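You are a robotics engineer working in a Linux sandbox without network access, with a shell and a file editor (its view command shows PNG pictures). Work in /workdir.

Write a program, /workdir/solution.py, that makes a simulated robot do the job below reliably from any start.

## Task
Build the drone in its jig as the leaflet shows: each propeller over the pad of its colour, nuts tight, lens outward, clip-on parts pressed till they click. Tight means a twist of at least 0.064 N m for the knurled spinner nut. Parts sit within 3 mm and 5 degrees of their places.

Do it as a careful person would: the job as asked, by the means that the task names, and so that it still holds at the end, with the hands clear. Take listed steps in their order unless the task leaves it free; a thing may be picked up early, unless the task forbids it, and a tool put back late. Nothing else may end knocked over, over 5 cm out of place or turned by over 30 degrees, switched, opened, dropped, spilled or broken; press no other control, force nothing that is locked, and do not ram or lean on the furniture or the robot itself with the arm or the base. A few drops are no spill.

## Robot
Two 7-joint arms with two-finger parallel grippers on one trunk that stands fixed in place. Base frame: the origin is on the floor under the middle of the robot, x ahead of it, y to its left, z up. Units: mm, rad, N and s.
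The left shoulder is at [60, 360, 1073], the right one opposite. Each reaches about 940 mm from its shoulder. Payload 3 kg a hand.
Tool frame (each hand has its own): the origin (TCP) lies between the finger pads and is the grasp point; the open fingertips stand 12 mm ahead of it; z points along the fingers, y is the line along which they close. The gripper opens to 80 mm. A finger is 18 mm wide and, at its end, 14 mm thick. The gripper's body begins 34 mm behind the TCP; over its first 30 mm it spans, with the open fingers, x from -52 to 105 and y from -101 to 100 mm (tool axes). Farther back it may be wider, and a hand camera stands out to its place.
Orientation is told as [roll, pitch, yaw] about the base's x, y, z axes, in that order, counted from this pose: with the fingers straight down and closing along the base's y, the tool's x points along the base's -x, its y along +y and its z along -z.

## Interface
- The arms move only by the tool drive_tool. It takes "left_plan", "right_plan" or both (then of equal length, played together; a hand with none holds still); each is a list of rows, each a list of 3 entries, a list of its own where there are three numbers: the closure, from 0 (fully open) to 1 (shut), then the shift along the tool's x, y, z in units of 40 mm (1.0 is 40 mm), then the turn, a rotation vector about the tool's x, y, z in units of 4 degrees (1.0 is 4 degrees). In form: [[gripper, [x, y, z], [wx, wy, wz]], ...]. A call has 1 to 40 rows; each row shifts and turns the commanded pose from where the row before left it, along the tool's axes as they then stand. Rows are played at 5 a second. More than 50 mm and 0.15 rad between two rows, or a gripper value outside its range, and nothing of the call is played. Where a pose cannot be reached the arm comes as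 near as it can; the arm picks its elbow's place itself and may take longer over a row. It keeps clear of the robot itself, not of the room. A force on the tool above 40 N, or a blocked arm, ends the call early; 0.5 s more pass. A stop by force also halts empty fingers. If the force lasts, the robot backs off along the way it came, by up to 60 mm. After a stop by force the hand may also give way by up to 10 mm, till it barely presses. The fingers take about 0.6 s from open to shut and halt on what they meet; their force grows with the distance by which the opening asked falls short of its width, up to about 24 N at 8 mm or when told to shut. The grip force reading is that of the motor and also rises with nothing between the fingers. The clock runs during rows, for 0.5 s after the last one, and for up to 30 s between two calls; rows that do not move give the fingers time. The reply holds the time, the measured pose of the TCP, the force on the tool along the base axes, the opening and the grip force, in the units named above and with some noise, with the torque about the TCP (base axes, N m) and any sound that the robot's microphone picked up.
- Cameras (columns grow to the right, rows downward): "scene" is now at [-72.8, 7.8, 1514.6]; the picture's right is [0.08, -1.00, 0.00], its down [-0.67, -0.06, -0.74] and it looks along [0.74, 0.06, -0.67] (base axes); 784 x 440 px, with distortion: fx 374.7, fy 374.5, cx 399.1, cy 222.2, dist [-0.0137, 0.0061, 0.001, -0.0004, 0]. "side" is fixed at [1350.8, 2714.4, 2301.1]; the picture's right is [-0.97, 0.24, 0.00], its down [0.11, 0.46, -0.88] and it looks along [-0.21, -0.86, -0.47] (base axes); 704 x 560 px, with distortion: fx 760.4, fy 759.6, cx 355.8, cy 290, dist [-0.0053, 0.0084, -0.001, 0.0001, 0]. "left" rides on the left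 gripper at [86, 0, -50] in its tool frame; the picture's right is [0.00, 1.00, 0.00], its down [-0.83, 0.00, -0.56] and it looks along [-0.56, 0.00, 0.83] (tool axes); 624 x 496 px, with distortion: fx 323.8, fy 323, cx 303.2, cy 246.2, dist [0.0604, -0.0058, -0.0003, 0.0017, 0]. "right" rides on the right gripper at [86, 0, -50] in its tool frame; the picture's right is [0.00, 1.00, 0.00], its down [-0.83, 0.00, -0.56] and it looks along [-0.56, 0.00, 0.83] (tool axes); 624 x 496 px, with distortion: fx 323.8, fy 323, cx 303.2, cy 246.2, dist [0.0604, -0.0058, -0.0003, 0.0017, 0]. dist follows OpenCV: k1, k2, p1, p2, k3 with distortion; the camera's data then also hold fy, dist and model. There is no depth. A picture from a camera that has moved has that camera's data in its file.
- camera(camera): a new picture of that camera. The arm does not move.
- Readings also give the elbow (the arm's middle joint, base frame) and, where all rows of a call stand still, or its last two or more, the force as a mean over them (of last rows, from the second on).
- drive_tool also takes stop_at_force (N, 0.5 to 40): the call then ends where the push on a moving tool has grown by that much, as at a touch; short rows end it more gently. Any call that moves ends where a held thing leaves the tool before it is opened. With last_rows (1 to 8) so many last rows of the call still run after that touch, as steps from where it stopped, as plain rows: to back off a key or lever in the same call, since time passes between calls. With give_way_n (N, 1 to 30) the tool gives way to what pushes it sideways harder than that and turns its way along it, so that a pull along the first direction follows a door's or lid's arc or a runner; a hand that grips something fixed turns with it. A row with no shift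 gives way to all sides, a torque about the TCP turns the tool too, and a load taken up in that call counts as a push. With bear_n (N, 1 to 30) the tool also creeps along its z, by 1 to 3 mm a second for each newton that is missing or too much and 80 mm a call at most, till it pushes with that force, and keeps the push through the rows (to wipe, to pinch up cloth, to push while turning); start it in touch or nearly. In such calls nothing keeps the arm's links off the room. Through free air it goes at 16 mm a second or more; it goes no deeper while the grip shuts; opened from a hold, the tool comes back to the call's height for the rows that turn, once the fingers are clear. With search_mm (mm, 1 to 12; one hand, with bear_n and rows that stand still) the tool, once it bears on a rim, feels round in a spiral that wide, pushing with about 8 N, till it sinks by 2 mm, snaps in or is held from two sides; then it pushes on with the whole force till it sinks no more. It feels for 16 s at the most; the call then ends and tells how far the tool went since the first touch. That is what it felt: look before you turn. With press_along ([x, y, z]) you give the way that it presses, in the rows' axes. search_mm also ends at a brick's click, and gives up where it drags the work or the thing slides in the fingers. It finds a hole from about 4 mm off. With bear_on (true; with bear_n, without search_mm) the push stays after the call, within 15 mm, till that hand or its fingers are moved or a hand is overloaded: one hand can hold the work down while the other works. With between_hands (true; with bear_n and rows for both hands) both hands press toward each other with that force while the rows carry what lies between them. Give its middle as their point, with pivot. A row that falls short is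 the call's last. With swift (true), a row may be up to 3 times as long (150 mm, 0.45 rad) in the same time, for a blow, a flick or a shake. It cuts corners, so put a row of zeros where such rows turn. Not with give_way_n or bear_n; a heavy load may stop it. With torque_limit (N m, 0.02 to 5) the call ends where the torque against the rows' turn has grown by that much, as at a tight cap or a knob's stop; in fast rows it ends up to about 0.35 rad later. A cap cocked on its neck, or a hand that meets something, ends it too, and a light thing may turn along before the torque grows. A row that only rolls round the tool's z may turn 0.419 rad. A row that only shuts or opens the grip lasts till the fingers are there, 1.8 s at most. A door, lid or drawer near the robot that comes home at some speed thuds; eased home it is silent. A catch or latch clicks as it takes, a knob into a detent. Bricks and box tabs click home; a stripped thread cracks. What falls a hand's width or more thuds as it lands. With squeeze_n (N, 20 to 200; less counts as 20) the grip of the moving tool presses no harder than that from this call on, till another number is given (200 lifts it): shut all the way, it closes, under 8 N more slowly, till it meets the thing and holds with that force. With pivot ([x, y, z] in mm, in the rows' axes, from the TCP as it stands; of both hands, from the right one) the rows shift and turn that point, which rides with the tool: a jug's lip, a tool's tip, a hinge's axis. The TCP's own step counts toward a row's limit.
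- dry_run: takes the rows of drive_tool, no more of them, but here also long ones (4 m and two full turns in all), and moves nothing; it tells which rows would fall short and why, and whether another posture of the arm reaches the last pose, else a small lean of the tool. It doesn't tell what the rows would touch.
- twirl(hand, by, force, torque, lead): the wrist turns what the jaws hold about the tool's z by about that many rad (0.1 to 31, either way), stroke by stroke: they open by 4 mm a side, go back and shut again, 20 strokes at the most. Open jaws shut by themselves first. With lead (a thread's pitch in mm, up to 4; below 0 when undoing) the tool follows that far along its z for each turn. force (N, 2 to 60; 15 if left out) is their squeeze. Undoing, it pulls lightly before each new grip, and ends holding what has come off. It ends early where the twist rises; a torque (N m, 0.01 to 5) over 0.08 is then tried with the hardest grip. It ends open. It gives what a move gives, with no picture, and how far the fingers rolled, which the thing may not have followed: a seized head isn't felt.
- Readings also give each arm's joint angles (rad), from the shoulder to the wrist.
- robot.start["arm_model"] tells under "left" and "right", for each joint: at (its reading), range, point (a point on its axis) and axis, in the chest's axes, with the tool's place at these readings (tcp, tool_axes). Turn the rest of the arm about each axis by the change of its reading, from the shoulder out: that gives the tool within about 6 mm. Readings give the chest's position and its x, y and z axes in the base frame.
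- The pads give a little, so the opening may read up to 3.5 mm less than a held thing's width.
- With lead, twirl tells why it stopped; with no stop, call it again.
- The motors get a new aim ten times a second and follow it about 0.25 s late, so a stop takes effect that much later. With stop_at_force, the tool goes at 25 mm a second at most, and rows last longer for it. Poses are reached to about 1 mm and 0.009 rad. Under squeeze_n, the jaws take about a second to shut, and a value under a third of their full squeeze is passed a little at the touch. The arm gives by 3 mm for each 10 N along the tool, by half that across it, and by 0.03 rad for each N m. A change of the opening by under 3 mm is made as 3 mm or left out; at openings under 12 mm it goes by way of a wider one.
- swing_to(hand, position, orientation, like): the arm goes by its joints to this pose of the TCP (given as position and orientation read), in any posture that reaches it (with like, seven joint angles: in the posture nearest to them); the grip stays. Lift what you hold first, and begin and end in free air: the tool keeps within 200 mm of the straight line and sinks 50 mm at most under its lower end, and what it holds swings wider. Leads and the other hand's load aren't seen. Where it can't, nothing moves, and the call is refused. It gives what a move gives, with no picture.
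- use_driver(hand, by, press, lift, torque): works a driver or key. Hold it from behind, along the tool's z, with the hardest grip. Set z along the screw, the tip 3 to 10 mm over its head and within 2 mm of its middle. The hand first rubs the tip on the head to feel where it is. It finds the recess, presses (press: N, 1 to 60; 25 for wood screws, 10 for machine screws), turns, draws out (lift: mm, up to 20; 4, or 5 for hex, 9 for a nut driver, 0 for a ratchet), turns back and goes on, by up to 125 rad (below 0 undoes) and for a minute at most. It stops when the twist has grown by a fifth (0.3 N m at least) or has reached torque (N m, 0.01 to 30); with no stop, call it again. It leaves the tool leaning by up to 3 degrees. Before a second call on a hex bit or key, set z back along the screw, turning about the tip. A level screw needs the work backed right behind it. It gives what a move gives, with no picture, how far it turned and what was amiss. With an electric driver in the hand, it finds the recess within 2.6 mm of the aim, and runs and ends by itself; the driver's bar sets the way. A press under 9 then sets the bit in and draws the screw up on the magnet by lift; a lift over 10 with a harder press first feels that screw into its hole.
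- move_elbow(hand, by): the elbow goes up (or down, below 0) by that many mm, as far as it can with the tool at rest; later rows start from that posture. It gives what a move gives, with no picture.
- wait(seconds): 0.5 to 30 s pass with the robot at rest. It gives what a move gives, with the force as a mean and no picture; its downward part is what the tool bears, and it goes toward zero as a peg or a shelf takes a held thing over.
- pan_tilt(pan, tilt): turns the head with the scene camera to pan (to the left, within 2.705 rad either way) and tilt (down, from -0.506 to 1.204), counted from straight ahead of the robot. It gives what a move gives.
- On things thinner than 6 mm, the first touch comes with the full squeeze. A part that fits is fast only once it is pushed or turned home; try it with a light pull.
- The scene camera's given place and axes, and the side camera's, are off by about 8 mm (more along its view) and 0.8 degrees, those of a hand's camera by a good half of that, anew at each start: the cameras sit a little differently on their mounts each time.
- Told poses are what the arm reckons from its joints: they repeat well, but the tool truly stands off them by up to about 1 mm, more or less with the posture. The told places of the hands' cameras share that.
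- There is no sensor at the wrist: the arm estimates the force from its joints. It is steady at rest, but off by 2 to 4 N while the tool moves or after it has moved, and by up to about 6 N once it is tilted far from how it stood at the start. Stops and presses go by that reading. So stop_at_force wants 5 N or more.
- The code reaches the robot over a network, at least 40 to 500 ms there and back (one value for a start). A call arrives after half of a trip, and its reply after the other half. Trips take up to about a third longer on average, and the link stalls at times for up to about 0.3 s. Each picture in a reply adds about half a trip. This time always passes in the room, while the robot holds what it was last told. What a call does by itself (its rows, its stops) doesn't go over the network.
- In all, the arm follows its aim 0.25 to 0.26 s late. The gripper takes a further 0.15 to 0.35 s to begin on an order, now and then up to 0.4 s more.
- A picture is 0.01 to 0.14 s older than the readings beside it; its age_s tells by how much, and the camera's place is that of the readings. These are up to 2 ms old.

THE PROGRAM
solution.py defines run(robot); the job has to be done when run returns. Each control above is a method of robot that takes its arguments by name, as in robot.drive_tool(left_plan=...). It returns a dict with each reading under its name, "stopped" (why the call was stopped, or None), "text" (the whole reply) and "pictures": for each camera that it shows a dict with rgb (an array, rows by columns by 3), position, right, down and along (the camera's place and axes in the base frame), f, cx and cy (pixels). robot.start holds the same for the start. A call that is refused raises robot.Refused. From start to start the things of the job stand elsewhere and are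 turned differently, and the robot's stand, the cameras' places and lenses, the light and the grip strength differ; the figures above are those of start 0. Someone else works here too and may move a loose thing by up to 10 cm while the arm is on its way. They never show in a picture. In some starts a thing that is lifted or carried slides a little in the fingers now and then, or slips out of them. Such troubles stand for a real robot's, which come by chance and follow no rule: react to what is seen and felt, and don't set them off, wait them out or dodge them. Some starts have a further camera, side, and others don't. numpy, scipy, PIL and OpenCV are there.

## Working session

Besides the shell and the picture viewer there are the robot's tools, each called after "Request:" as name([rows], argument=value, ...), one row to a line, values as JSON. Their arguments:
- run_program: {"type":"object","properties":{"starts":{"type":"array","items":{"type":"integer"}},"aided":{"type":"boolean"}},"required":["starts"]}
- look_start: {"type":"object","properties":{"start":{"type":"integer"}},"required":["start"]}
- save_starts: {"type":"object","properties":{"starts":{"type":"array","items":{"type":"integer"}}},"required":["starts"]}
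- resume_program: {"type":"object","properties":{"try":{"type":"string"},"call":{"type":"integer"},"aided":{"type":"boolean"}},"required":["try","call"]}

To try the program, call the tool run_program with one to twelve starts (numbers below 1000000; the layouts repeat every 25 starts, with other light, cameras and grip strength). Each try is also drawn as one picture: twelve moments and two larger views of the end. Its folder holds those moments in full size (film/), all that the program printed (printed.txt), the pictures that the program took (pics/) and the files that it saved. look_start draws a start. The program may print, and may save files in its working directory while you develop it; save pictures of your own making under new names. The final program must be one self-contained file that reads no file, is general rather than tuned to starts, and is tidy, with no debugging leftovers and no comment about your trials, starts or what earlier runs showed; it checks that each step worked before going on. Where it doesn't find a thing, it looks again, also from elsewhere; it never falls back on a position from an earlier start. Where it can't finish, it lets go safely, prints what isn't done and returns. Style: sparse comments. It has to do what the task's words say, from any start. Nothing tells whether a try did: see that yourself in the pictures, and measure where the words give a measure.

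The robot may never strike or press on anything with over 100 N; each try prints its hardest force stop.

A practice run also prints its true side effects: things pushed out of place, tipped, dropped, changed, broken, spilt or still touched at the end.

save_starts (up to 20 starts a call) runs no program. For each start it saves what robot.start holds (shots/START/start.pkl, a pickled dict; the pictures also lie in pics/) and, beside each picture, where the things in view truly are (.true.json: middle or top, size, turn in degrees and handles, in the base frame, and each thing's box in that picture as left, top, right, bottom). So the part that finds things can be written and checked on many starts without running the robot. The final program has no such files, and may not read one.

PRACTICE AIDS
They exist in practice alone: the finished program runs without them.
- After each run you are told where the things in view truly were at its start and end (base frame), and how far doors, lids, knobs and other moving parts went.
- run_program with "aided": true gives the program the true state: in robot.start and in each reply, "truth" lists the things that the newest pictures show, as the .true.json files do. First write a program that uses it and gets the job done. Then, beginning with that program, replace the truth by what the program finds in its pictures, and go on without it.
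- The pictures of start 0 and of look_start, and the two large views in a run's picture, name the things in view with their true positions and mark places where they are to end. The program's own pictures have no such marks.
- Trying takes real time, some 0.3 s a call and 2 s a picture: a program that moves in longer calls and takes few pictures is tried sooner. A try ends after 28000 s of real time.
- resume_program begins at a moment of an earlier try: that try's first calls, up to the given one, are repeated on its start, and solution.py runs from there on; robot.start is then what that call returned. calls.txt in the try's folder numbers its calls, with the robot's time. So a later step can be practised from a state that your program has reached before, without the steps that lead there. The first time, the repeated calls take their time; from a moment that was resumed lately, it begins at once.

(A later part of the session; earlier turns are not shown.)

```bash
cd /workdir; cat src/a_head.py src/b_models.py src/c_vision.py
```

```text
"""Builds the drone in its jig as the leaflet shows.

Things are found by fitting their known shapes to the hand cameras' pictures. The far half of the
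jig is out of reach of an upright hand, so parts are taken and set with the hand leaning outward.
Units: mm, N, s, and degrees unless a name says otherwise.
"""
import cv2
import numpy as np
from scipy.spatial.transform import Rotation

X, Y, Z = np.eye(3)


# ---------------------------------------------------------------- poses (4 x 4 matrices)

def rigid(position=(0, 0, 0), axes=np.eye(3)):
    pose = np.eye(4)
    pose[:3, :3], pose[:3, 3] = axes, position
    return pose


def shift(x=0.0, y=0.0, z=0.0):
    return rigid((x, y, z))


def turn(x=0.0, y=0.0, z=0.0):
    return rigid(axes=Rotation.from_rotvec([x, y, z], degrees=True).as_matrix())


def nudge(six):
    return shift(*six[:3]) @ turn(*six[3:])


def inv(pose):
    return rigid(-pose[:3, :3].T @ pose[:3, 3], pose[:3, :3].T)


def apply(pose, points):
    return np.asarray(points) @ pose[:3, :3].T + pose[:3, 3]


def unit(v):
    return v / np.maximum(np.linalg.norm(v, axis=-1, keepdims=True), 1e-9)


def wrap(angle, period=360.0):
    return (angle + period / 2) % period - period / 2


def yaw_of(pose):
    return np.degrees(np.arctan2(pose[1, 0] - pose[0, 1], pose[0, 0] + pose[1, 1]))


def tilt_of(pose):
    return np.degrees(np.arccos(np.clip(pose[2, 2], -1, 1)))


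def turn_between(a, b):
    return Rotation.from_matrix(a[:3, :3].T @ b[:3, :3]).as_rotvec(degrees=True)


def distance(a, b):
    return np.linalg.norm(a[:3, 3] - b[:3, 3])


# ---------------------------------------------------------------- shapes

def prism(colour, foot, z0, z1, top=None, pose=np.eye(4)):
    """A convex solid between two outlines."""
    rings = [np.c_[ring, np.full(len(ring), z)] for ring, z in ((foot, z0), (foot if top is None else top, z1))]
    return colour, apply(pose, rings[0]), apply(pose, rings[1])


def rectangle(x0, x1, y0, y1):
    return np.array([[x0, y0], [x1, y0], [x1, y1], [x0, y1]], float)


def box(colour, length, width, z0, z1, at=(0, 0), pose=np.eye(4)):
    return prism(colour, rectangle(-length / 2, length / 2, -width / 2, width / 2) + at, z0, z1, pose=pose)


def rod(colour, radius, z0, z1, at=(0, 0), tip=None, pose=np.eye(4)):
    angles = np.linspace(0, 2 * np.pi, 20 if radius > 4 else 12, endpoint=False)
    circle = np.c_[np.cos(angles), np.sin(angles)]
    return prism(colour, radius * circle + at, z0, z1, (tip or radius) * circle + at, pose)


class Shape:
    """Convex solids, with points along their edges and on their faces."""

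    def __init__(self, solids, spacing=1.5):
        self.colours = np.array([solid[0] for solid in solids])
        self.corners = np.vstack([np.vstack(solid[1:]) for solid in solids])
        normals, offsets, edges, spots, self.solids = [], [], [], [], []
        first = 0
        for index, (_, foot, top) in enumerate(solids):
            n, base = len(foot), len(normals)
            middle = (foot.mean(0) + top.mean(0)) / 2
            faces = [np.array([foot[i], foot[(i + 1) % n], top[(i + 1) % n], top[i]]) for i in range(n)]
            for face in faces + [foot, top]:
                centre = face.mean(0)
                area = np.cross(face - centre, np.roll(face, -1, 0) - centre).sum(0)
                normal = unit(area) * np.sign(area @ (centre - middle))
                inner = (face + centre) / 2
                spots += [(*p, len(normals), index, np.linalg.norm(area) / len(inner)) for p in inner]
                normals.append(normal)
                offsets.append(normal @ centre)
            for i in range(n):
                j = (i + 1) % n
                edges += [(first + i, first + j, base + i, base + n, index),
                          (first + n + i, first + n + j, base + i, base + n + 1, index),
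                          (first + j, first + n + j, base + i, base + j, index)]
            radius = np.linalg.norm(np.vstack([foot, top]) - middle, axis=1).max()
            self.solids.append((slice(base, len(normals)), middle, radius))
            first += 2 * n
        self.normals, self.offsets, self.spots = np.array(normals), np.array(offsets), np.array(spots)
        edges = np.array(edges)
        length = np.linalg.norm(self.corners[edges[:, 1]] - self.corners[edges[:, 0]], axis=1)
        counts = np.maximum(np.round(length / spacing), length > 0.5).astype(int)
        self.edges = np.repeat(edges, counts, axis=0)
        self.along = np.concatenate([(np.arange(n) + 0.5) / max(n, 1) for n in counts])[:, None]
        start, end = self.corners[self.edges[:, 0]], self.corners[self.edges[:, 1]]
        self.points, self.tangents = start + self.along * (end - start), unit(end - start)

    def cast(self, eye, rays):
        """Distance along each ray to the first solid, and that solid's colour."""
        depth, colour = np.full(len(rays), np.inf), np.full(len(rays), "", dtype=self.colours.dtype)
        gaps = self.offsets - self.normals @ eye
        for (faces, middle, radius), own in zip(self.solids, self.colours):
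            to = middle - eye
            near = np.flatnonzero(to @ to - (rays @ to) ** 2 < radius ** 2)
            if len(near):
                slope = rays[near] @ self.normals[faces].T
                t = gaps[faces] / np.where(abs(slope) < 1e-9, 1e-9, slope)
                enter = np.where(slope < 0, t, 0).max(1)
                hit = (enter < np.where(slope >= 0, t, np.inf).min(1)) & (enter < depth[near])
                depth[near[hit]], colour[near[hit]] = enter[hit], own
        return depth, colour

    def outline(self, eye, others=()):
        """Indices of the edge points that show from eye; others are (shape, pose in this shape's axes)."""
        front = self.normals @ eye > self.offsets
        a, b = self.edges[:, 2], self.edges[:, 3]
        rim = front[a] != front[b]
        crease = front[a] & front[b] & ((self.normals[a] * self.normals[b]).sum(1) < 0.6)
        index = np.flatnonzero(rim | crease)
        sight = self.points[index] - eye
        outward = unit(np.cross(sight, self.tangents[index]))
        outward *= np.sign(((self.normals[a] + self.normals[b])[index] * outward).sum(1))[:, None]
        rays, own = unit(sight + 0.4 * outward * rim[index, None]), np.linalg.norm(sight, axis=1)
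        depth, colour = self.cast(eye, rays)
        seam = rim[index] & (colour == self.colours[self.edges[index, 4]]) & (depth < own + 2)
        return index[(np.minimum(depth, cast_all(others, eye, rays)) > own - 1.2) & ~seam]


def cast_all(bodies, eye, rays):
    depth = np.full(len(rays), np.inf)
    for shape, pose in bodies:
        depth = np.minimum(depth, shape.cast(apply(inv(pose), eye), rays @ pose[:3, :3])[0])
    return depth


# ---------------------------------------------------------------- the kit (z up from each part's foot)

def walls(length, width, thickness, height, x):
    return ([box("grey", thickness, width, 0, height, (x + s * (length - thickness) / 2, 0)) for s in (1, -1)]
            + [box("grey", length, thickness, 0, height, (x, s * (width - thickness) / 2)) for s in (1, -1)])


def bore(radius, z, at=(0, 0)):
    return rod("hole", radius, z, z + 0.05, at)


PADS = {"near left": ((-84.6, 94.6), "orange"), "near right": ((-84.6, -94.6), "teal"),
        "far left": ((84.6, 94.6), "teal"), "far right": ((84.6, -94.6), "orange")}
STACK_X, CAMERA_X, BATTERY_X, ANTENNA_X = -15.9, -65.7, 49.8, 96.7
SHAFT_TOP, POST_TOP, POST_PITCH = 36.2, 22.5, 15.2


def frame_shape():
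    """The drone's frame: z = 0 is the top of its plate, the nose points along -x."""
    solids = [prism("black", rectangle(-81.5, 105.3, -26.75, 26.75), -3.5, 0), rod("brass", 3, 0, 7.9, (ANTENNA_X, 0))]
    for (x, y), colour in PADS.values():
        arm = prism("black", rectangle(32, np.hypot(x, y) - 16.5, -6.85, 6.85), -4.1, -0.4,
                    pose=turn(z=np.degrees(np.arctan2(y, x))))
        solids += [arm, rod(colour, 17.4, -5.2, 0.2, (x, y)), rod("steel", 2.4, 0.2, 33.6, (x, y)),
                   rod("steel", 2.4, 33.6, SHAFT_TOP, (x, y), 1.5),
                   rod("brass", 1.45, 0, POST_TOP, (STACK_X + POST_PITCH * np.sign(x), POST_PITCH * np.sign(y)))]
    return Shape(solids + walls(67.9, 41, 2.6, 8.4, BATTERY_X) + walls(26, 26, 2.8, 5.5, CAMERA_X), 2.0)


def board_shape(colour):
    solids = [box(colour, 37.9, 37.9, 3.3, 4.8), box("black", 10.2, 10.2, 4.8, 5.6)]
    for x, y in ((1, 1), (1, -1), (-1, 1), (-1, -1)):
        at = (POST_PITCH * x, POST_PITCH * y)
        solids += [rod("grommet", 4.1, 0, 7.8, at), bore(1.75, 7.8, at)]
    return Shape(solids + [box("white", 4.1, 14, 4.8, 7.1, (16.9, 0), turn(z=a)) for a in (0, 90, 180, 270)])


def propeller_shape(colour, hand):
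    stations = [(6, 3.6, 2.85), (18, 7.6, 3.4), (36, 8.6, 2.6), (54.6, 6.1, 1.35), (63.3, 2.0, 0.45)]
    rings = [np.array([(x * half, y, 5.2 - hand * x * rise + z) for x, z in ((-1, -0.4), (1, -0.4), (1, 0.4), (-1, 0.4))])
             for y, half, rise in stations]
    blades = [(colour, apply(side, inner), apply(side, outer))
              for side in (turn(), turn(z=180)) for inner, outer in zip(rings, rings[1:])]
    return Shape([rod(colour, 7, 0, 9.5), bore(2.9, 9.5)] + blades)


def finger_solids(opening):
    tip = np.array([(8.65, -5.2), (8.65, 9.7), (6, 12), (-6, 12), (-8.65, 9.7), (-8.65, -5.2)])
    sideways = np.eye(4)[[0, 2, 1, 3]]
    solids = []
    for side in (1, -1):
        pose = np.diag([1, side, 1, 1]) @ shift(y=opening / 2)
        solids += [prism("pad", tip, 0, 9.35, pose=pose @ sideways), prism("white", tip, 9.35, 14.1, pose=pose @ sideways),
                   prism("white", rectangle(-9.5, 9.5, 18.5, 27), -23, -5.2, rectangle(-8.65, 8.65, 8.1, 15.4), pose),
                   prism("white", rectangle(-10.5, 10.5, 12, 28), -38, -23, pose=pose)]
    return solids


def canopy_shape():
    foot = rectangle(-23.6, 23.6, -23.6, 23.6)
    return Shape([prism("white", foot, 0, 24.5), prism("white", foot, 24.5, 33, foot * 0.71), rod("black", 2.9, 33, 37.5)])


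FRAME = frame_shape()
SHAPES = {
    "power board": board_shape("purple"),
    "flight board": board_shape("green"),
    "nose camera": Shape([box("blue", 18.4, 18.4, 0, 20.5), rod("black", 5.8, 9.2, 18.5, pose=shift(z=13.4) @ turn(y=-90))]),
    "canopy": canopy_shape(),
    "battery": Shape([box("yellow", 59.7, 33.3, 0, 27), bore(6.3, 27)]
                     + [box("black", 8.7, 33.3, 27, 27.05, (x, 0)) for x in (25.5, -25.5)]),
    "motor": Shape([rod("black", 13.5, 0, 4), rod("red", 13.65, 4, 18.8), bore(2.75, 18.8)]),
    "orange propeller": propeller_shape("orange", 1),
    "teal propeller": propeller_shape("teal", -1),
    "nut": Shape([rod("steel", 7.9, 0, 12.1), rod("steel", 7.9, 12.1, 15.6, tip=6.7), rod("steel", 6.7, 15.6, 21, tip=2)], 1.2),
    "antenna": Shape([rod("brass", 5.9, 0, 11.8), rod("black", 2.4, 11.8, 49.8), rod("red", 7.9, 49.8, 63)]),
    "puck": Shape([rod("black", 12.9, 0, 11.8)]),
}


# ---------------------------------------------------------------- pictures

TOLD_CAMERA = rigid((86, 0, -50), np.array([[0, -0.8274, -0.5617], [1, 0, 0], [0, -0.5617, 0.8274]]))


class View:
    """A hand camera's picture, with the tool's pose and the opening it was taken at."""

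    def __init__(self, picture, opening):
        axes = Rotation.from_matrix(np.array([picture[k] for k in ("right", "down", "along")]).T).as_matrix()
        self.tool = rigid(picture["position"], axes) @ inv(TOLD_CAMERA)
        self.opening = opening
        self.focal = np.array([picture["f"], picture.get("fy", picture["f"])])
        self.centre = np.array([picture["cx"], picture["cy"]])
        self.dist = np.array(picture.get("dist", np.zeros(5)), float)
        self.rgb = np.ascontiguousarray(picture["rgb"][:, :, :3])
        self.size = np.array(self.rgb.shape[1::-1])
        self.smooth = cv2.GaussianBlur(self.rgb.astype(np.float32), (0, 0), 0.6)
        self.tensors = {}

    def structure(self, blur):
        """Products of the colour gradients (xx, xy, yy) at each pixel."""
        if blur not in self.tensors:
            image = cv2.GaussianBlur(self.rgb.astype(np.float32), (0, 0), blur)
            gy, gx = np.gradient(image * blur, axis=(0, 1))
            self.tensors[blur] = np.dstack([(a * b).sum(2) for a, b in ((gx, gx), (gx, gy), (gy, gy))])
        return self.tensors[blur]

    def project(self, points):
        xy = points[..., :2] / np.maximum(points[..., 2:], 1.0)
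        xy = np.clip(xy, -1.6, 1.6)
        x, y = xy[..., 0], xy[..., 1]
        k1, k2, p1, p2, k3 = self.dist
        r2 = x * x + y * y
        radial = 1 + r2 * (k1 + r2 * (k2 + r2 * k3))
        bent = np.stack([x * radial + 2 * p1 * x * y + p2 * (r2 + 2 * x * x),
                         y * radial + p1 * (r2 + 2 * y * y) + 2 * p2 * x * y], -1)
        return bent * self.focal + self.centre

    def shows(self, pixels, margin=3):
        return ((pixels > margin) & (pixels < self.size - 1 - margin)).all(-1)

    def sample(self, image, pixels):
        pixels = pixels.astype(np.float32)
        return cv2.remap(image, pixels[..., 0], pixels[..., 1], cv2.INTER_LINEAR, borderMode=cv2.BORDER_REPLICATE)


class Match:
    """The picture's edges next to a shape's outline; pose is the shape's in the camera's axes."""

    def __init__(self, view, shape, pose, others, reach):
        self.view = view
        index = shape.outline(inv(pose)[:3, 3], [(s, inv(pose) @ p) for s, p in others])
        pixels = view.project(apply(pose, shape.points[index]))
        inside = view.shows(pixels, reach + 2)
        self.index, pixels = index[inside], pixels[inside]
        self.points = shape.points[self.index]
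        tangent = unit(view.project(apply(pose, self.points + 0.1 * shape.tangents[self.index])) - pixels)
        self.normal = tangent[:, ::-1] * [-1, 1]
        self.found, self.weight = pixels, np.zeros(len(pixels))
        if len(pixels) == 0:
            return
        steps = np.arange(-reach - 1, reach + 1.01, 0.5)
        line = pixels[:, None] + steps[None, :, None] * self.normal[:, None]
        profile = sum(view.sample(view.smooth, line + s * tangent[:, None]) for s in (-1.2, 0, 1.2)) / 3
        slope = np.linalg.norm(profile[:, 2:] - profile[:, :-2], axis=2)
        low, mid, high = slope[:, :-2], slope[:, 1:-1], slope[:, 2:]
        steps = steps[2:-2]
        merit = np.sqrt(mid) * ((mid >= low) & (mid > high)) * np.exp(-0.7 * (steps / reach) ** 2)
        rows, best = np.arange(len(pixels)), merit.argmax(1)
        low, mid, high = low[rows, best], mid[rows, best], high[rows, best]
        fine = np.clip(0.25 * (high - low) / np.maximum(2 * mid - low - high, 1e-3), -0.25, 0.25)
        self.found = pixels + (steps[best] + fine)[:, None] * self.normal
        self.weight = np.clip((mid - 4) / 14, 0, 1) * (merit[rows, best] > 0)

    def errors(self, pose):
        return ((self.view.project(apply(pose, self.points)) - self.found) * self.normal).sum(1)


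def refine(scene, spread, reaches=(6, 4, 2.5, 2)):
    """Fits the numbers of scene(numbers) -> [(view, shape, pose in the camera, others)], each from 0 with
    the given prior spread. Returns them and the share of the outline that lies on the pictures' edges."""
    spread = np.asarray(spread, float)
    numbers = np.zeros(len(spread))
    for reach in reaches:
        matches = [Match(*sight, reach) for sight in scene(numbers)]
        weight = np.concatenate([m.weight for m in matches])
        if len(weight) < 12:
            return numbers, 0.0

        def errors(values):
            return np.concatenate([m.errors(sight[2]) for m, sight in zip(matches, scene(values))])

        error = errors(numbers)
        slopes = np.array([(errors(numbers + 0.01 * e) - error) / 0.01 for e in np.eye(len(spread))]).T
        step = np.zeros(len(spread))
        for scale in np.geomspace(reach / 2, reach / 5, 6):
            w = 0.25 * weight / (1 + ((error + slopes @ step) / scale) ** 2) ** 2
            step = -np.linalg.solve((slopes.T * w) @ slopes + np.diag(spread ** -2),
                                    (slopes.T * w) @ error + numbers / spread ** 2)
        numbers = numbers + step
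    return numbers, float(np.mean((abs(errors(numbers)) < 1.0) * (weight > 0.15)))


def grid(*axes):
    return np.stack(np.meshgrid(*axes, indexing="ij"), -1).reshape(-1, len(axes))


def span(half, step):
    n = int(np.ceil(half / step))
    return np.arange(-n, n + 1) * step


def sweep(view, shape, pose, others, offsets, blur=1.0):
    """How well the outline lies on the picture's edges with the shape shifted by each offset (its own axes)."""
    index = shape.outline(inv(pose)[:3, 3], [(s, inv(pose) @ p) for s, p in others])
    index = index[view.shows(view.project(apply(pose, shape.points[index])))]
    if len(index) < 8:
        return np.zeros(len(offsets))
    index = index[::1 + len(index) // 300]
    points = apply(pose, shape.points[index])
    tangent = unit(view.project(points + 0.1 * shape.tangents[index] @ pose[:3, :3].T) - view.project(points))
    xx, xy, yy = np.moveaxis(view.sample(view.structure(blur), view.project(
        points[None] + (offsets @ pose[:3, :3].T)[:, None])), -1, 0)
    tx, ty = tangent.T
    along = xx * tx * tx + 2 * xy * tx * ty + yy * ty * ty
    across = np.sqrt(np.maximum(xx + yy - 3 * along, 0))
    return (across / (across + 8)).mean(1)
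```

```bash
cd /workdir; cat dev/xlib.py dev/mk.sh dev/dims.py dev/mont.py
```

```text
# ---- experiment helpers (start 0 only)
import pickle
DOWN = rigid(axes=np.diag([-1.0, 1, -1]))
MOUNT = {'left': TOLD_CAMERA @ nudge([2.54, -2.18, 3.53, .15, -.06, .32]), 'right': TOLD_CAMERA @ nudge([4.6, 1.58, 1.0, .35, -.43, -.3])}
FP = shift(769.8, 62.3, 782.2) @ turn(z=-0.1)
def lean(az, tilt): return turn(z=az) @ turn(y=-tilt) @ turn(z=180) @ DOWN
class H:
    def __init__(s, robot, side, log):
        s.r, s.side, s.log = robot, side, log; s.last = robot.start; s.bias = np.zeros(3); s.g = 0.0
    def tool(s):
        return rigid(np.array(s.last[s.side + '_position']) - s.bias, Rotation.from_euler('xyz', s.last[s.side + '_orientation']).as_matrix()) @ DOWN
    def say(s, tag, T=None):
        r = s.last; t = s.tool()
        extra = {k: v for k, v in r.items() if not k.startswith(('left', 'right', 'chest', 'head')) and k not in ('text', 'pictures', 'truth', 'clock', 'stopped', 'stops so far')}
        print(tag, 'p', np.round(t[:3, 3], 1), '' if T is None else f'e {np.round(t[:3,3]-T[:3,3],1)} {np.round(turn_between(T,t),1)}', 'F', r[s.side + '_ft_force'], 'T', r[s.side + '_ft_torque'], 'w', r[s.side + '_grip_width'], r[s.side + '_grasp_force'], 'q7', r[s.side + '_joint angles'][6], r['stopped'] or '', extra or '')
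    def drive(s, rows, **kw):
        for i in range(0, len(rows), 40):
            s.last = s.r.drive_tool(**{s.side + '_plan': rows[i:i + 40]}, **kw)
    def rows(s, poses, step=30, ang=8):
        out = []; a = s.tool()
        for b in poses:
            rv = turn_between(a, b); n = int(max(1, np.ceil(distance(a, b) / step), np.ceil(np.linalg.norm(rv) / ang)))
            R = a[:3, :3]
            for i in range(n):
                out.append([s.g, (R.T @ (b[:3, 3] - a[:3, 3]) / n / 40).tolist(), (rv / n / 4).tolist()]); R = R @ turn(*(rv / n))[:3, :3]
            a = b
        return out
    def go(s, *poses, tag=None, step=30, **kw):
        s.drive(s.rows(poses, step), **kw)
        if tag: s.say(tag, poses[-1])
    def still(s, n=1, tag=None, **kw):
        s.drive([[s.g, [0, 0, 0], [0, 0, 0]]] * n, **kw)
        if tag: s.say(tag)
    def grip(s, w, tag=None, **kw):
        s.g = float(np.clip(1 - w / 80, 0, 1)); s.still(1, tag, **kw)
    def look(s, name):
        pic = s.r.camera(camera=s.side)['pictures'][s.side]
        v = View(pic, s.last[s.side + '_grip_width'])
        s.bias = np.array(s.last[s.side + '_position']) - v.tool[:3, 3]
        s.log.append(dict(name=name, pic=pic, hand=s.side, last={k: x for k, x in s.last.items() if k != 'pictures'}))
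        cv2.imwrite(f'my_{name}.png', pic['rgb'][:, :, ::-1]); pickle.dump(s.log, open('shots.pkl', 'wb'))
        return v
    def inhand(s, v, kind, G):
        c = inv(MOUNT[s.side]); f = Shape(finger_solids(v.opening))
        x, q = refine(lambda x: [(v, SHAPES[kind], c @ G @ nudge(x), [(f, c)])], [2, .7, 1.5, 1, 3, 1.5], (8, 5, 3, 2))
        print('  inhand', np.round(x, 2), round(q, 2)); return G @ nudge(x)
    def frame(s, v, kind, G, others=()):
        c = inv(MOUNT[s.side]); f = Shape(finger_solids(v.opening)); W = c @ inv(v.tool)
        oth = lambda F: [(f, c)] + ([(SHAPES[kind], c @ G)] if kind else []) + [(SHAPES[k], W @ F @ p) for k, p in others]
        offs = grid(span(5, .5), span(5, .5), span(2, 1))
        sc = sweep(v, FRAME, W @ FP, oth(FP), offs); F0 = FP @ shift(*offs[sc.argmax()])
        x, q = refine(lambda x: [(v, FRAME, W @ F0 @ nudge(x), oth(F0))], [1, 1, 1, .2, .2, .5], (4, 3, 2))
        print('  frame', np.round(offs[sc.argmax()] + x[:3], 2), np.round(x[3:], 2), round(q, 2)); return F0 @ nudge(x)
    def pick(s, kind, P, tilt, height, w, az=0, back=0):
        T = P @ turn(z=az) @ shift(-back, 0, height) @ lean(0, tilt)
        s.g = 1 - w / 80
        s.go(shift(z=90) @ T, tag='over'); s.go(shift(z=8) @ T, step=12, stop_at_force=8); s.go(T, step=3, tag='at', stop_at_force=6); s.look(kind[:3] + '0'); s.grip(0, 'shut'); s.go(shift(z=100) @ s.tool(), step=20, tag='up')
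        return inv(T) @ P
    def put(s, kind, G, seat, entry, name, others=(), depth=-2):
        s.go(shift(z=max(entry + 45, 60)) @ FP @ seat @ inv(G)); s.go(shift(z=entry + 7) @ FP @ seat @ inv(G), step=15, tag='hover'); s.still()
        v = s.look(name); G = s.inhand(v, kind, G); F = s.frame(v, kind, G, others)
        T = F @ seat @ inv(G)
        s.go(shift(z=entry + 2) @ T, tag='aim')
        s.go(shift(z=depth) @ T, step=3, stop_at_force=7); s.say('down', T)
        return T, G
    def press(s, T, limit=24, n=10, step=1.0):
        for i in range(n):
            d = s.tool()[:3, :3].T @ -Z * step / 40
            s.drive([[s.g, d.tolist(), [0, 0, 0]]]); s.say('  press', T)
            if s.last[s.side + '_ft_force'][2] > limit or s.last['stopped']: break

def aim(eye, at, roll=0):
    eye = np.array(eye, float); f = unit(np.array(at, float) - eye); r = unit(np.cross(f, Z)); d = np.cross(f, r)
    return rigid(eye, np.array([-r, -d, f]).T) @ turn(z=roll) @ inv(TOLD_CAMERA)
#!/bin/bash
cd /workdir; cat src/[abc]_*.py dev/xlib.py dev/$1.py > solution.py
# offline: fit the shapes' measures to many views
import sys,pickle
exec(open('src/a_head.py').read()); exec(open('src/c_vision.py').read())
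def load(*runs):
    V={}
    for r in runs:
        for s in pickle.load(open(f'runs/{r}/shots.pkl','rb')):
            v=View(s['pic'],s['last'][s['hand']+'_grip_width']); v.hand=s['hand']; v.name=s['name']; V[s['name']]=v
    return V
def draw(v,items,sc=2,crop=None):
    im=cv2.resize(v.rgb[:,:,::-1],None,fx=sc,fy=sc,interpolation=cv2.INTER_CUBIC)
    for shape,pose,others in items:
        m=Match(v,shape,pose,others,2); e=m.errors(pose); px=v.project(apply(pose,m.points))
        for p,ee,w in zip(px,e,m.weight):
            cv2.circle(im,tuple(np.round(((p+.5)*sc-.5)*8).astype(int).tolist()),7,(0,255,0) if abs(ee)<.7 and w>.15 else (0,0,255),-1,cv2.LINE_AA,3)
    if crop is not None:
        c=np.clip(np.round(crop[0]).astype(int),crop[1],v.size-crop[1]); r=crop[1]
        im=im[(c[1]-r)*sc:(c[1]+r)*sc,(c[0]-r)*sc:(c[0]+r)*sc]
    return im
def tile(ims,cols):
    ims=list(ims)
    while len(ims)%cols: ims.append(np.zeros_like(ims[0]))
    return np.vstack([np.hstack(ims[i:i+cols]) for i in range(0,len(ims),cols)])
def corners(solids): return np.vstack([np.vstack(s[1:]) for s in solids])
def solve(P,S,sights,reaches,verbose=True):
    """P params, S spreads; sights(P)->[(view,key,solids_fn,pose,others)]"""
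    keys=[k for k in S]; P0=dict(P); sp=np.array([S[k] for k in keys],float)
    for reach in reaches:
        L=sights(P); shapes={}
        for v,key,fn,pose,oth in L:
            if key not in shapes: shapes[key]=Shape(fn(P))
        M=[Match(v,shapes[key],pose,oth(),reach) for v,key,fn,pose,oth in L]
        def err(Q):
            C={};out=[]
            for m,(v,key,fn,pose,oth) in zip(M,sights(Q)):
                if key not in C: C[key]=corners(fn(Q))
                sh=shapes[key];e=sh.edges[m.index];a=sh.along[m.index]
                m.points=C[key][e[:,0]]*(1-a)+C[key][e[:,1]]*a
                out.append(m.errors(pose))
            return np.concatenate(out)
        e=err(P);wt=np.concatenate([m.weight for m in M])
        J=np.array([(err({**P,k:P[k]+.01})-e)/.01 for k in keys]).T
        x=np.array([P[k]-P0[k] for k in keys]);st=0*x
        for sc in np.geomspace(reach/2,reach/5,6):
            w=.25*wt/(1+((e+J@st)/sc)**2)**2
            H=(J.T*w)@J+np.diag(sp**-2); st=-np.linalg.solve(H,(J.T*w)@e+x/sp**2)
        for k,d in zip(keys,st):P[k]+=d
        r=e+J@st
    sd=np.sqrt(np.diag(np.linalg.inv(H)))
    if verbose:
        print('n',len(r),'inl',np.mean((abs(r)<1)*(wt>.15)).round(3),'med',np.median(abs(r[wt>.5])).round(3))
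        print(', '.join(f'{k}={P[k]:.2f}({s:.2f})' for k,s in zip(keys,sd)))
    return P
def six(P,n): return [P.get(f'{n}{i}',0.) for i in range(6)]
import sys, cv2, numpy as np
# mont.py out scale cols files...   (file may be path:x0,y0,x1,y1 in the upright picture)
out, sc, cols = sys.argv[1], float(sys.argv[2]), int(sys.argv[3])
ims=[]
for f in sys.argv[4:]:
    crop=None
    if ':' in f: f,c=f.split(':'); crop=list(map(int,c.split(',')))
    im=cv2.imread(f)
    if im.shape[:2]==(496,624): im=cv2.rotate(im,cv2.ROTATE_180)
    if crop: im=im[crop[1]:crop[3],crop[0]:crop[2]]
    im=cv2.resize(im,None,fx=sc,fy=sc,interpolation=cv2.INTER_CUBIC if sc>1 else cv2.INTER_AREA)
    cv2.putText(im,f.split('/')[-1][:-4],(4,14),0,0.5,(0,0,255),1)
    ims.append(im)
H=max(i.shape[0] for i in ims);W=max(i.shape[1] for i in ims)
ims=[cv2.copyMakeBorder(i,0,H-i.shape[0],0,W-i.shape[1],0) for i in ims]
while len(ims)%cols: ims.append(np.zeros_like(ims[0]))
cv2.imwrite(out,np.vstack([np.hstack(ims[i:i+cols]) for i in range(0,len(ims),cols)]))
```

View /workdir/start0/pics/000_scene.png

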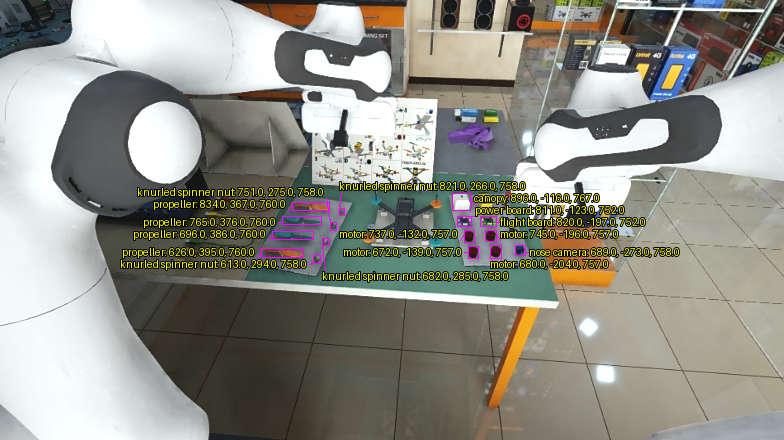

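```bash
cd /workdir; ls runs/003_start0 runs/004_start0 runs/010_start0 runs/012_start0 shots/3 shots/3/pics; cat dev/ex2.py dev/ex10.py dev/ex11.py dev/ex8.py dev/ex9.py; cat shots/3/pics/000_scene.true.json | head -c 2500
```

```text
runs/003_start0:
calls.txt
film
film.png
my_jig0.png
my_jig1.png
my_leaf0.png
my_leaf1.png
my_leaf2.png
my_leaf3.png
my_leaf4.png
my_part0.png
my_part1.png
my_part2.png
my_prop0.png
my_prop1.png
pics
printed.txt
shots.pkl
solution.py

runs/004_start0:
calls.txt
film
film.png
my_L0.png
my_L1.png
my_L2.png
my_L3.png
my_L4.png
my_L5.png
my_L6.png
my_L7.png
my_L8.png
my_L9.png
my_P0.png
my_P1.png
my_P2.png
my_P3.png
my_R0.png
my_R1.png
my_R2.png
my_R3.png
my_R4.png
my_R5.png
my_R6.png
my_R7.png
my_R8.png
my_R9.png
my_f075.png
my_f1.png
my_g0.png
my_g1.png
my_g2.png
my_g3.png
my_g4.png
my_g5.png
pics
printed.txt
shots.pkl
solution.py

runs/010_start0:
calls.txt
film
film.png
my_m1.png
my_m2.png
my_m3.png
my_mot0.png
my_ora0.png
my_p1.png
my_p2.png
my_p3.png
my_q1.png
my_q2.png
my_q3.png
my_r1.png
my_r2.png
my_r3.png
my_s.png
my_t1.png
my_t2.png
my_t3.png
my_tea0.png
pics
printed.txt
shots.pkl
solution.py

runs/012_start0:
calls.txt
film
film.png
my_a1.png
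my_a2.png
my_a3.png
my_ant0.png
my_ap11.png
my_ap3.png
my_ap7.png
my_puc0.png
my_s.png
my_u1.png
my_u2.png
my_u3.png
my_up3.png
pics
printed.txt
shots.pkl
solution.py

shots/3:
pics
start.pkl

shots/3/pics:
000_left.json
000_left.png
000_left.true.json
000_right.json
000_right.png
000_right.true.json
000_scene.json
000_scene.png
000_scene.true.json
000_side.json
000_side.png
000_side.true.json
def run(robot):
    b = Bot(robot)
    T = np.array([600, -80, 950.])
    b.go('right', T, lean(0, 0))
    b.aim('left', T + [0, 0, 40], 280, lean(-90, 52)); b.snap('left', 'g0')
    b.go('right', T, lean(0, 0, 90)); b.snap('left', 'g1')
    b.aim('left', T + [0, 0, 10], 150, lean(-90, 45)); b.snap('left', 'g2')
    b.go('right', T, lean(0, 0, 90), grip=0.75); settle(b, 'right'); settle(b, 'right'); b.snap('left', 'g3'); b.snap('right', 'f075')
    b.go('right', T, lean(0, 0, 90), grip=1); settle(b, 'right'); settle(b, 'right'); b.snap('right', 'f1')
    b.go('right', T, lean(0, 0, 90), grip=0); settle(b, 'right')
    b.aim('left', T + [0, 0, -20], 230, lean(-90, 45))
    b.go('right', T, lean(0, 0, 0))
    b.go('right', T, lean(90, 60, -90)); b.snap('left', 'g4')
    b.go('right', T + [0, 40, 0], lean(90, 60, -40)); b.snap('left', 'g5')
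    b.go('right', T, lean(0, 0, 0))
    b.go('right', [500, -400, 1000], lean(0, 0, 0))
    b.go('left', [600, 200, 1000], lean(0, 0))
    C = np.array([768, 58, 795.])
    n = 0
    for R, d in [(lean(0, 0), 300), (lean(0, 0, 45), 200), (lean(0, 0, 80), 200), (lean(-20, 15, 0), 200), (lean(0, 0, -45), 200), (lean(0, 0, -90), 200), (lean(-20, 10, -120), 220), (lean(-20, 20, -160), 200), (lean(-20, 35, -160), 200), (lean(-20, 45, -160), 160)]:
        b.aim('left', C, d, R); settle(b, 'left'); b.snap('left', f'L{n}'); n += 1
    b.go('left', [600, 300, 950], lean(0, 10, -170))
    n = 0
    for tg, R, d in [((700, 340, 755), lean(0, 20, -180), 260), ((640, 340, 755), lean(0, 10, -180), 170), ((700, 330, 755), lean(0, 0, -90), 200), ((630, 350, 755), lean(0, 0, -90), 140)]:
        b.aim('left', tg, d, R); settle(b, 'left'); b.snap('left', f'P{n}'); n += 1
    b.go('left', [450, 450, 1000], lean(0, 0, -90))
    b.go('right', [600, -200, 1000], lean(0, 0))
    n = 0
    M = np.array([780, -190, 760.])
    for tg, R, d in [(M, lean(0, 0), 300), (M, lean(0, 0, -60), 230), (M, lean(0, 20, 0), 260), (M, lean(0, 0, 60), 230), (M, lean(10, 10, 110), 230), (M, lean(10, 25, 170), 250), (M + [70, 0, 0], lean(10, 40, 170), 190), (M + [-80, 0, 0], lean(10, 10, 170), 190), (C, lean(30, 40, 160), 200), (C + [0, -40, 0], lean(30, 25, 160), 220)]:
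        b.aim('right', tg, d, R); settle(b, 'right'); b.snap('right', f'R{n}'); n += 1
    b.save()
def run(robot):
    log = []; R = H(robot, 'right', log); L = H(robot, 'left', log); R.g = 1 - 44 / 80
    R.still(); R.look('s')
    d = robot.dry_run(right_plan=[[0, [0, 0, 0], [0, 0, 3]]]); print(d)
    d = robot.dry_run(right_plan=[[0, [0, 0, 0], [0, 0, 3]], [0, [12, 0, 0], [0, 0, 0]]]); print(d)
    d = robot.dry_run(right_plan=[[0, [0, 0, 0], [0, 0, -20]], [0, [0, 0, 0], [0, 0, 20]]]); print(d)
    done = [('nose camera', shift(CAMERA_X)), ('canopy', shift(STACK_X)), ('battery', shift(BATTERY_X))]
    pad = lambda n, z=0.2: shift(*PADS[n][0], z)
    done += [('motor', pad(n)) for n in ('near left', 'near right', 'far right')]
    def part(A, kind, P, tilt, height, w, seat, entry, name, az0, az1, n=14):
        G = A.pick(kind, shift(*P) @ turn(z=az0), tilt, height, w)
        T, G = A.put(kind, G, seat @ turn(z=az1), entry, name + '1', done, depth=0)
        for i in range(n):
            A.press(T, limit=99, n=1, step=2)
            if A.last.get('heard') or A.last['right_ft_force'][2] > 27: break
            if i % 4 == 3: A.look(name + f'p{i}')
        v = A.look(name + '2'); A.grip(w, 'open'); A.go(shift(z=70) @ A.tool()); v = A.look(name + '3'); A.frame(v, None, None, done)
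        done.append((kind, seat))
    R.go(shift(780, -250, 930) @ lean(7, 30))
    part(R, 'puck', (768, -265, 748.2), 14, 15, 44, shift(STACK_X, 0, 33), 6, 'u', 7, 30)
    R.go(shift(780, -200, 940) @ lean(7, 30))
    part(R, 'antenna', (887.3, -257.3, 748.2), 47, 64, 34, shift(ANTENNA_X), 8, 'a', 7, 27)
    R.go(shift(600, -400, 980) @ lean(-5, 10))
def cone(A, centre, degrees, dz, step=8):
    n = int(np.ceil(abs(degrees) / step)); T = A.tool(); out = []
    for i in range(1, n + 1):
        out.append(shift(*centre) @ shift(z=dz * i / n) @ turn(z=degrees * i / n) @ shift(*-centre) @ T)
    return out
def run(robot):
    log = []; R = H(robot, 'right', log); L = H(robot, 'left', log); R.g = 1
    R.still(); R.look('s'); L.last = R.last; L.look('s')
    done = [('nose camera', shift(CAMERA_X)), ('canopy', shift(STACK_X)), ('battery', shift(BATTERY_X))]
    pad = lambda n, z=0.2: shift(*PADS[n][0], z)
    done += [('motor', pad(n)) for n in ('near left', 'near right', 'far right')]
    Hd = FP @ pad('near right', 36.2 + 12) @ lean(-90, 0) @ shift(y=5)
    R.go(shift(z=60) @ FP @ pad('near right', 48) @ lean(0, 0), shift(z=60) @ Hd); R.go(shift(z=4) @ Hd, step=12, tag='hold'); R.look('h')
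    A = shift(600, 300, 960); L.last = R.last; L.g = 1 - 34 / 80
    L.go(A @ turn(z=-90) @ DOWN, A @ lean(-5, 10), tag='flip')
    T = FP @ shift(ANTENNA_X, 0, 65.5) @ lean(-20, 30)
    L.go(shift(z=50) @ T, tag='over'); v = L.look('l0'); F = L.frame(v, None, None, done)
    T = F @ shift(ANTENNA_X, 0, 65.5) @ lean(-20, 30)
    L.go(T, step=5, tag='at', stop_at_force=8); L.grip(0, 'shut')
    R.last = L.last
    R.still(10, 'bear', bear_n=5, bear_on=True)
    L.last = R.last
    for i in range(14):
        L.press(T, limit=99, n=1, step=2); print('   R', L.last['right_position'], L.last['right_ft_force'])
        if L.last.get('heard') or L.last['left_ft_force'][2] > 27: break
    L.look('l1'); L.grip(34, 'open'); L.go(shift(z=60) @ L.tool()); L.look('l2')
    R.last = L.last; R.go(shift(z=60) @ R.tool(), shift(560, -420, 980) @ lean(-20, 0)); L.last = R.last
    # nut torque curve, own strokes
    L.go(shift(640, 280, 930) @ lean(40, 0))
    G = L.pick('nut', shift(612.8, 294, 748.2) @ turn(z=30), 0, 15, 32)
    T, G = L.put('nut', G, pad('near left', 28.5) @ turn(z=150), 8, 'n1', done, depth=0)
    roll = [[0, 0, 0.06 / 40], [0, 0, 5]]
    total = 0
    for i in range(16):
        a = L.tool(); t0 = L.last['clock']
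        L.last = robot.drive_tool(left_plan=[[1] + [[0, 0, 0.04 / 40], [0, 0, 5]]] * 9, torque_limit=0.075)
        d = wrap(yaw_of(a @ inv(L.tool())) - 100) + 100; total += d
        L.say(f'stroke {d:.0f} {total:.0f}')
        if L.last['stopped']: break
        g = 1 - 24 / 80
        L.last = robot.drive_tool(left_plan=[[g, [0, 0, 0], [0, 0, 0]]] + [[g, [0, 0, 0], [0, 0, -5]]] * 9 + [[1, [0, 0, 0], [0, 0, 0]]])
        print('   t', L.last['clock'] - t0, L.last['left_grip_width'], L.last['left_grasp_force'])
    for tq in (0.075, 0.075, 0.1, 0.13, 0.17, 0.22):
        a = L.tool()
        L.last = robot.twirl(hand='left', by=1.5, force=24, torque=tq); L.say(f'twirl {tq} {yaw_of(a @ inv(L.tool())):.1f}')
def run(robot):
    log = []; R = H(robot, 'right', log); L = H(robot, 'left', log); R.g = 1 - 50 / 80
    R.go(shift(560, -420, 950) @ lean(-5, 0)); L.last = R.last
    L.still(); L.look('s')
    A = shift(600, 250, 930)
    L.go(A @ turn(z=-90) @ DOWN, A @ lean(-5, 10), tag='flip')
    done = [('nose camera', shift(CAMERA_X)), ('canopy', shift(STACK_X)), ('battery', shift(BATTERY_X))]
    pad = lambda n, z=0.2: shift(*PADS[n][0], z)
    done += [('motor', pad(n)) for n in ('near left', 'near right', 'far right')]
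    def part(A, kind, P, tilt, height, w, seat, entry, name, az0, az1, n=2, twist=0):
        G = A.pick(kind, shift(*P) @ turn(z=az0), tilt, height, w) @ turn(z=twist)
        T, G = A.put(kind, G, seat @ turn(z=az1 + twist), entry, name + '1', done, depth=0)
        A.press(T, limit=8, n=n, step=1.5)
        v = A.look(name + '2'); A.grip(w, 'open'); A.go(shift(z=80) @ A.tool()); v = A.look(name + '3'); A.frame(v, None, None, done)
        done.append((kind, seat @ turn(z=az1 + twist)))
    part(L, 'motor', (737, -131.6, 748.2), 20, 19, 44, pad('far left'), 36, 'm', -33, -14)
    part(L, 'orange propeller', (626, 395, 756), 40, 15, 32, pad('far right', 19), 17, 'p', 82, -26, twist=90)
    part(L, 'teal propeller', (695.6, 385.6, 756), 16, 15, 32, pad('far left', 19), 17, 'q', 82, -14, twist=90)
    part(L, 'teal propeller', (765, 376, 756), 0, 14.5, 32, pad('near right', 19), 17, 'r', 82, 90, twist=90)
    part(L, 'orange propeller', (834, 366.6, 756), 12, 15, 54, pad('near left', 19), 17, 't', 37, 40, twist=90)
def run(robot):
    log = []; L = H(robot, 'left', log); L.g = 1 - 54 / 80
    L.still(); L.look('s')
    done = [('nose camera', shift(CAMERA_X)), ('canopy', shift(STACK_X)), ('battery', shift(BATTERY_X))]
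    pad = lambda n, z=0.2: shift(*PADS[n][0], z)
    done += [('motor', pad(n)) for n in PADS] + [('orange propeller', pad('near left', 19) @ turn(z=-41))]
    G = L.pick('nut', shift(612.8, 294, 748.2) @ turn(z=60), 0, 15, 32)
    T, G = L.put('nut', G, pad('near left', 28.5) @ turn(z=60), 8, 'n1', done, depth=0)
    L.look('n2')
    for i in range(12):
        t0 = L.last['clock']
        L.last = robot.twirl(hand='left', by=6.28, force=20, lead=0.8, torque=0.075)
        L.say('twirl', T); print(L.last['clock'] - t0); L.g = 1 - L.last['left_grip_width'] / 80
        L.look(f't{i}')
        if i == 0: print(L.last['text'])
        if 'twist' in L.last['text'].split('head pan')[-1] and i > 8: break
    L.go(shift(z=60) @ L.tool()); L.look('n3')
{"time_s": 0.0, "things": [{"name": "motor", "centre": [657.0, -111.0, 757.0], "size": [28.0, 28.0, 19.0], "yaw": -94.0, "tilt": 0, "foot_top_z": [748.0, 767.0], "box": [458, 245, 469, 256]}, {"name": "propeller", "centre": [639.0, 359.0, 760.0], "size": [127.0, 17.0, 9.0], "yaw": -81.0, "tilt": 0, "foot_top_z": [756.0, 765.0], "box": [269, 243, 315, 250]}, {"name": "motor", "centre": [652.0, -176.0, 757.0], "size": [28.0, 28.0, 19.0], "yaw": -94.0, "tilt": 0, "foot_top_z": [748.0, 767.0], "box": [482, 246, 493, 259]}, {"name": "propeller", "centre": [708.0, 370.0, 760.0], "size": [127.0, 17.0, 9.0], "yaw": -81.0, "tilt": 0, "foot_top_z": [756.0, 765.0], "box": [273, 226, 318, 233]}, {"name": "motor", "centre": [722.0, -116.0, 757.0], "size": [28.0, 28.0, 19.0], "yaw": -94.0, "tilt": 0, "foot_top_z": [748.0, 767.0], "box": [459, 228, 469, 240]}, {"name": "propeller", "centre": [777.0, 381.0, 760.0], "size": [127.0, 17.0, 9.0], "yaw": -81.0, "tilt": 0, "foot_top_z": [756.0, 765.0], "box": [277, 211, 320, 217]}, {"name": "motor", "centre":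 [717.0, -180.0, 757.0], "size": [28.0, 28.0, 19.0], "yaw": -94.0, "tilt": 0, "foot_top_z": [748.0, 767.0], "box": [481, 230, 492, 242]}, {"name": "propeller", "centre": [846.0, 392.0, 760.0], "size": [127.0, 17.0, 9.0], "yaw": -81.0, "tilt": 0, "foot_top_z": [756.0, 765.0], "box": [280, 197, 320, 202]}, {"name": "power board", "centre": [796.0, -121.0, 752.0], "size": [39.0, 39.0, 8.0], "yaw": -94.0, "tilt": 0, "foot_top_z": [748.0, 756.0], "box": [457, 213, 470, 224]}, {"name": "flight board", "centre": [791.0, -196.0, 752.0], "size": [39.0, 39.0, 8.0], "yaw": -94.0, "tilt": 0, "foot_top_z": [748.0, 756.0], "box": [483, 215, 496, 226]}, {"name": "knurled spinner nut", "centre": [655.0, 258.0, 758.0], "size": [16.0, 16.0, 21.0], "yaw": -81.0, "tilt": 0, "foot_top_z": [748.0, 769.0], "box": [327, 241, 333, 250]}, {"name": "knurled spinner nut", "centre": [724.0, 269.0, 758.0], "size": [16.0, 16.0, 21.0], "yaw": -81.0, "tilt": 0, "foot_top_z": [748.0, 769.0], "box": [328, 225, 334, 232]}, {"name": "knurled spinner nut", "centre": [793.0, 280.0, 758.0], "size": [16.0, 16.0, 21.0], "yaw": -81.0, "tilt": 0, "foot_top_z": [748.0, 769.0], "box": [329, 209, 335, 216]}, {"name": "knurled spinner nut", "centre": [863.0, 291.0, 758.0], "size": [16.0, 16.0, 21.0], "yaw": -81.0, "tilt": 0, "foot_top_z": [748.0, 769.0], "box": [330, 195, 336, 202]}, {"name": "nose camera", "centre": [647.0, -245.0, 758.0], "size": [19.0, 29.0, 21.0], "y
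```

```bash
cd /workdir; r=runs/004_start0; python3 dev/mont.py v/a.png 0.8 3 $r/my_L0.png $r/my_L7.png $r/my_L9.png $r/my_P0.png $r/my_R0.png $r/my_R5.png $r/my_R6.png $r/my_R7.png $r/my_R8.png; r=runs/003_start0; python3 dev/mont.py v/b.png 1.2 2 $r/my_leaf0.png $r/my_leaf1.png $r/my_leaf2.png $r/my_leaf3.png
```

```text
(no output)
```

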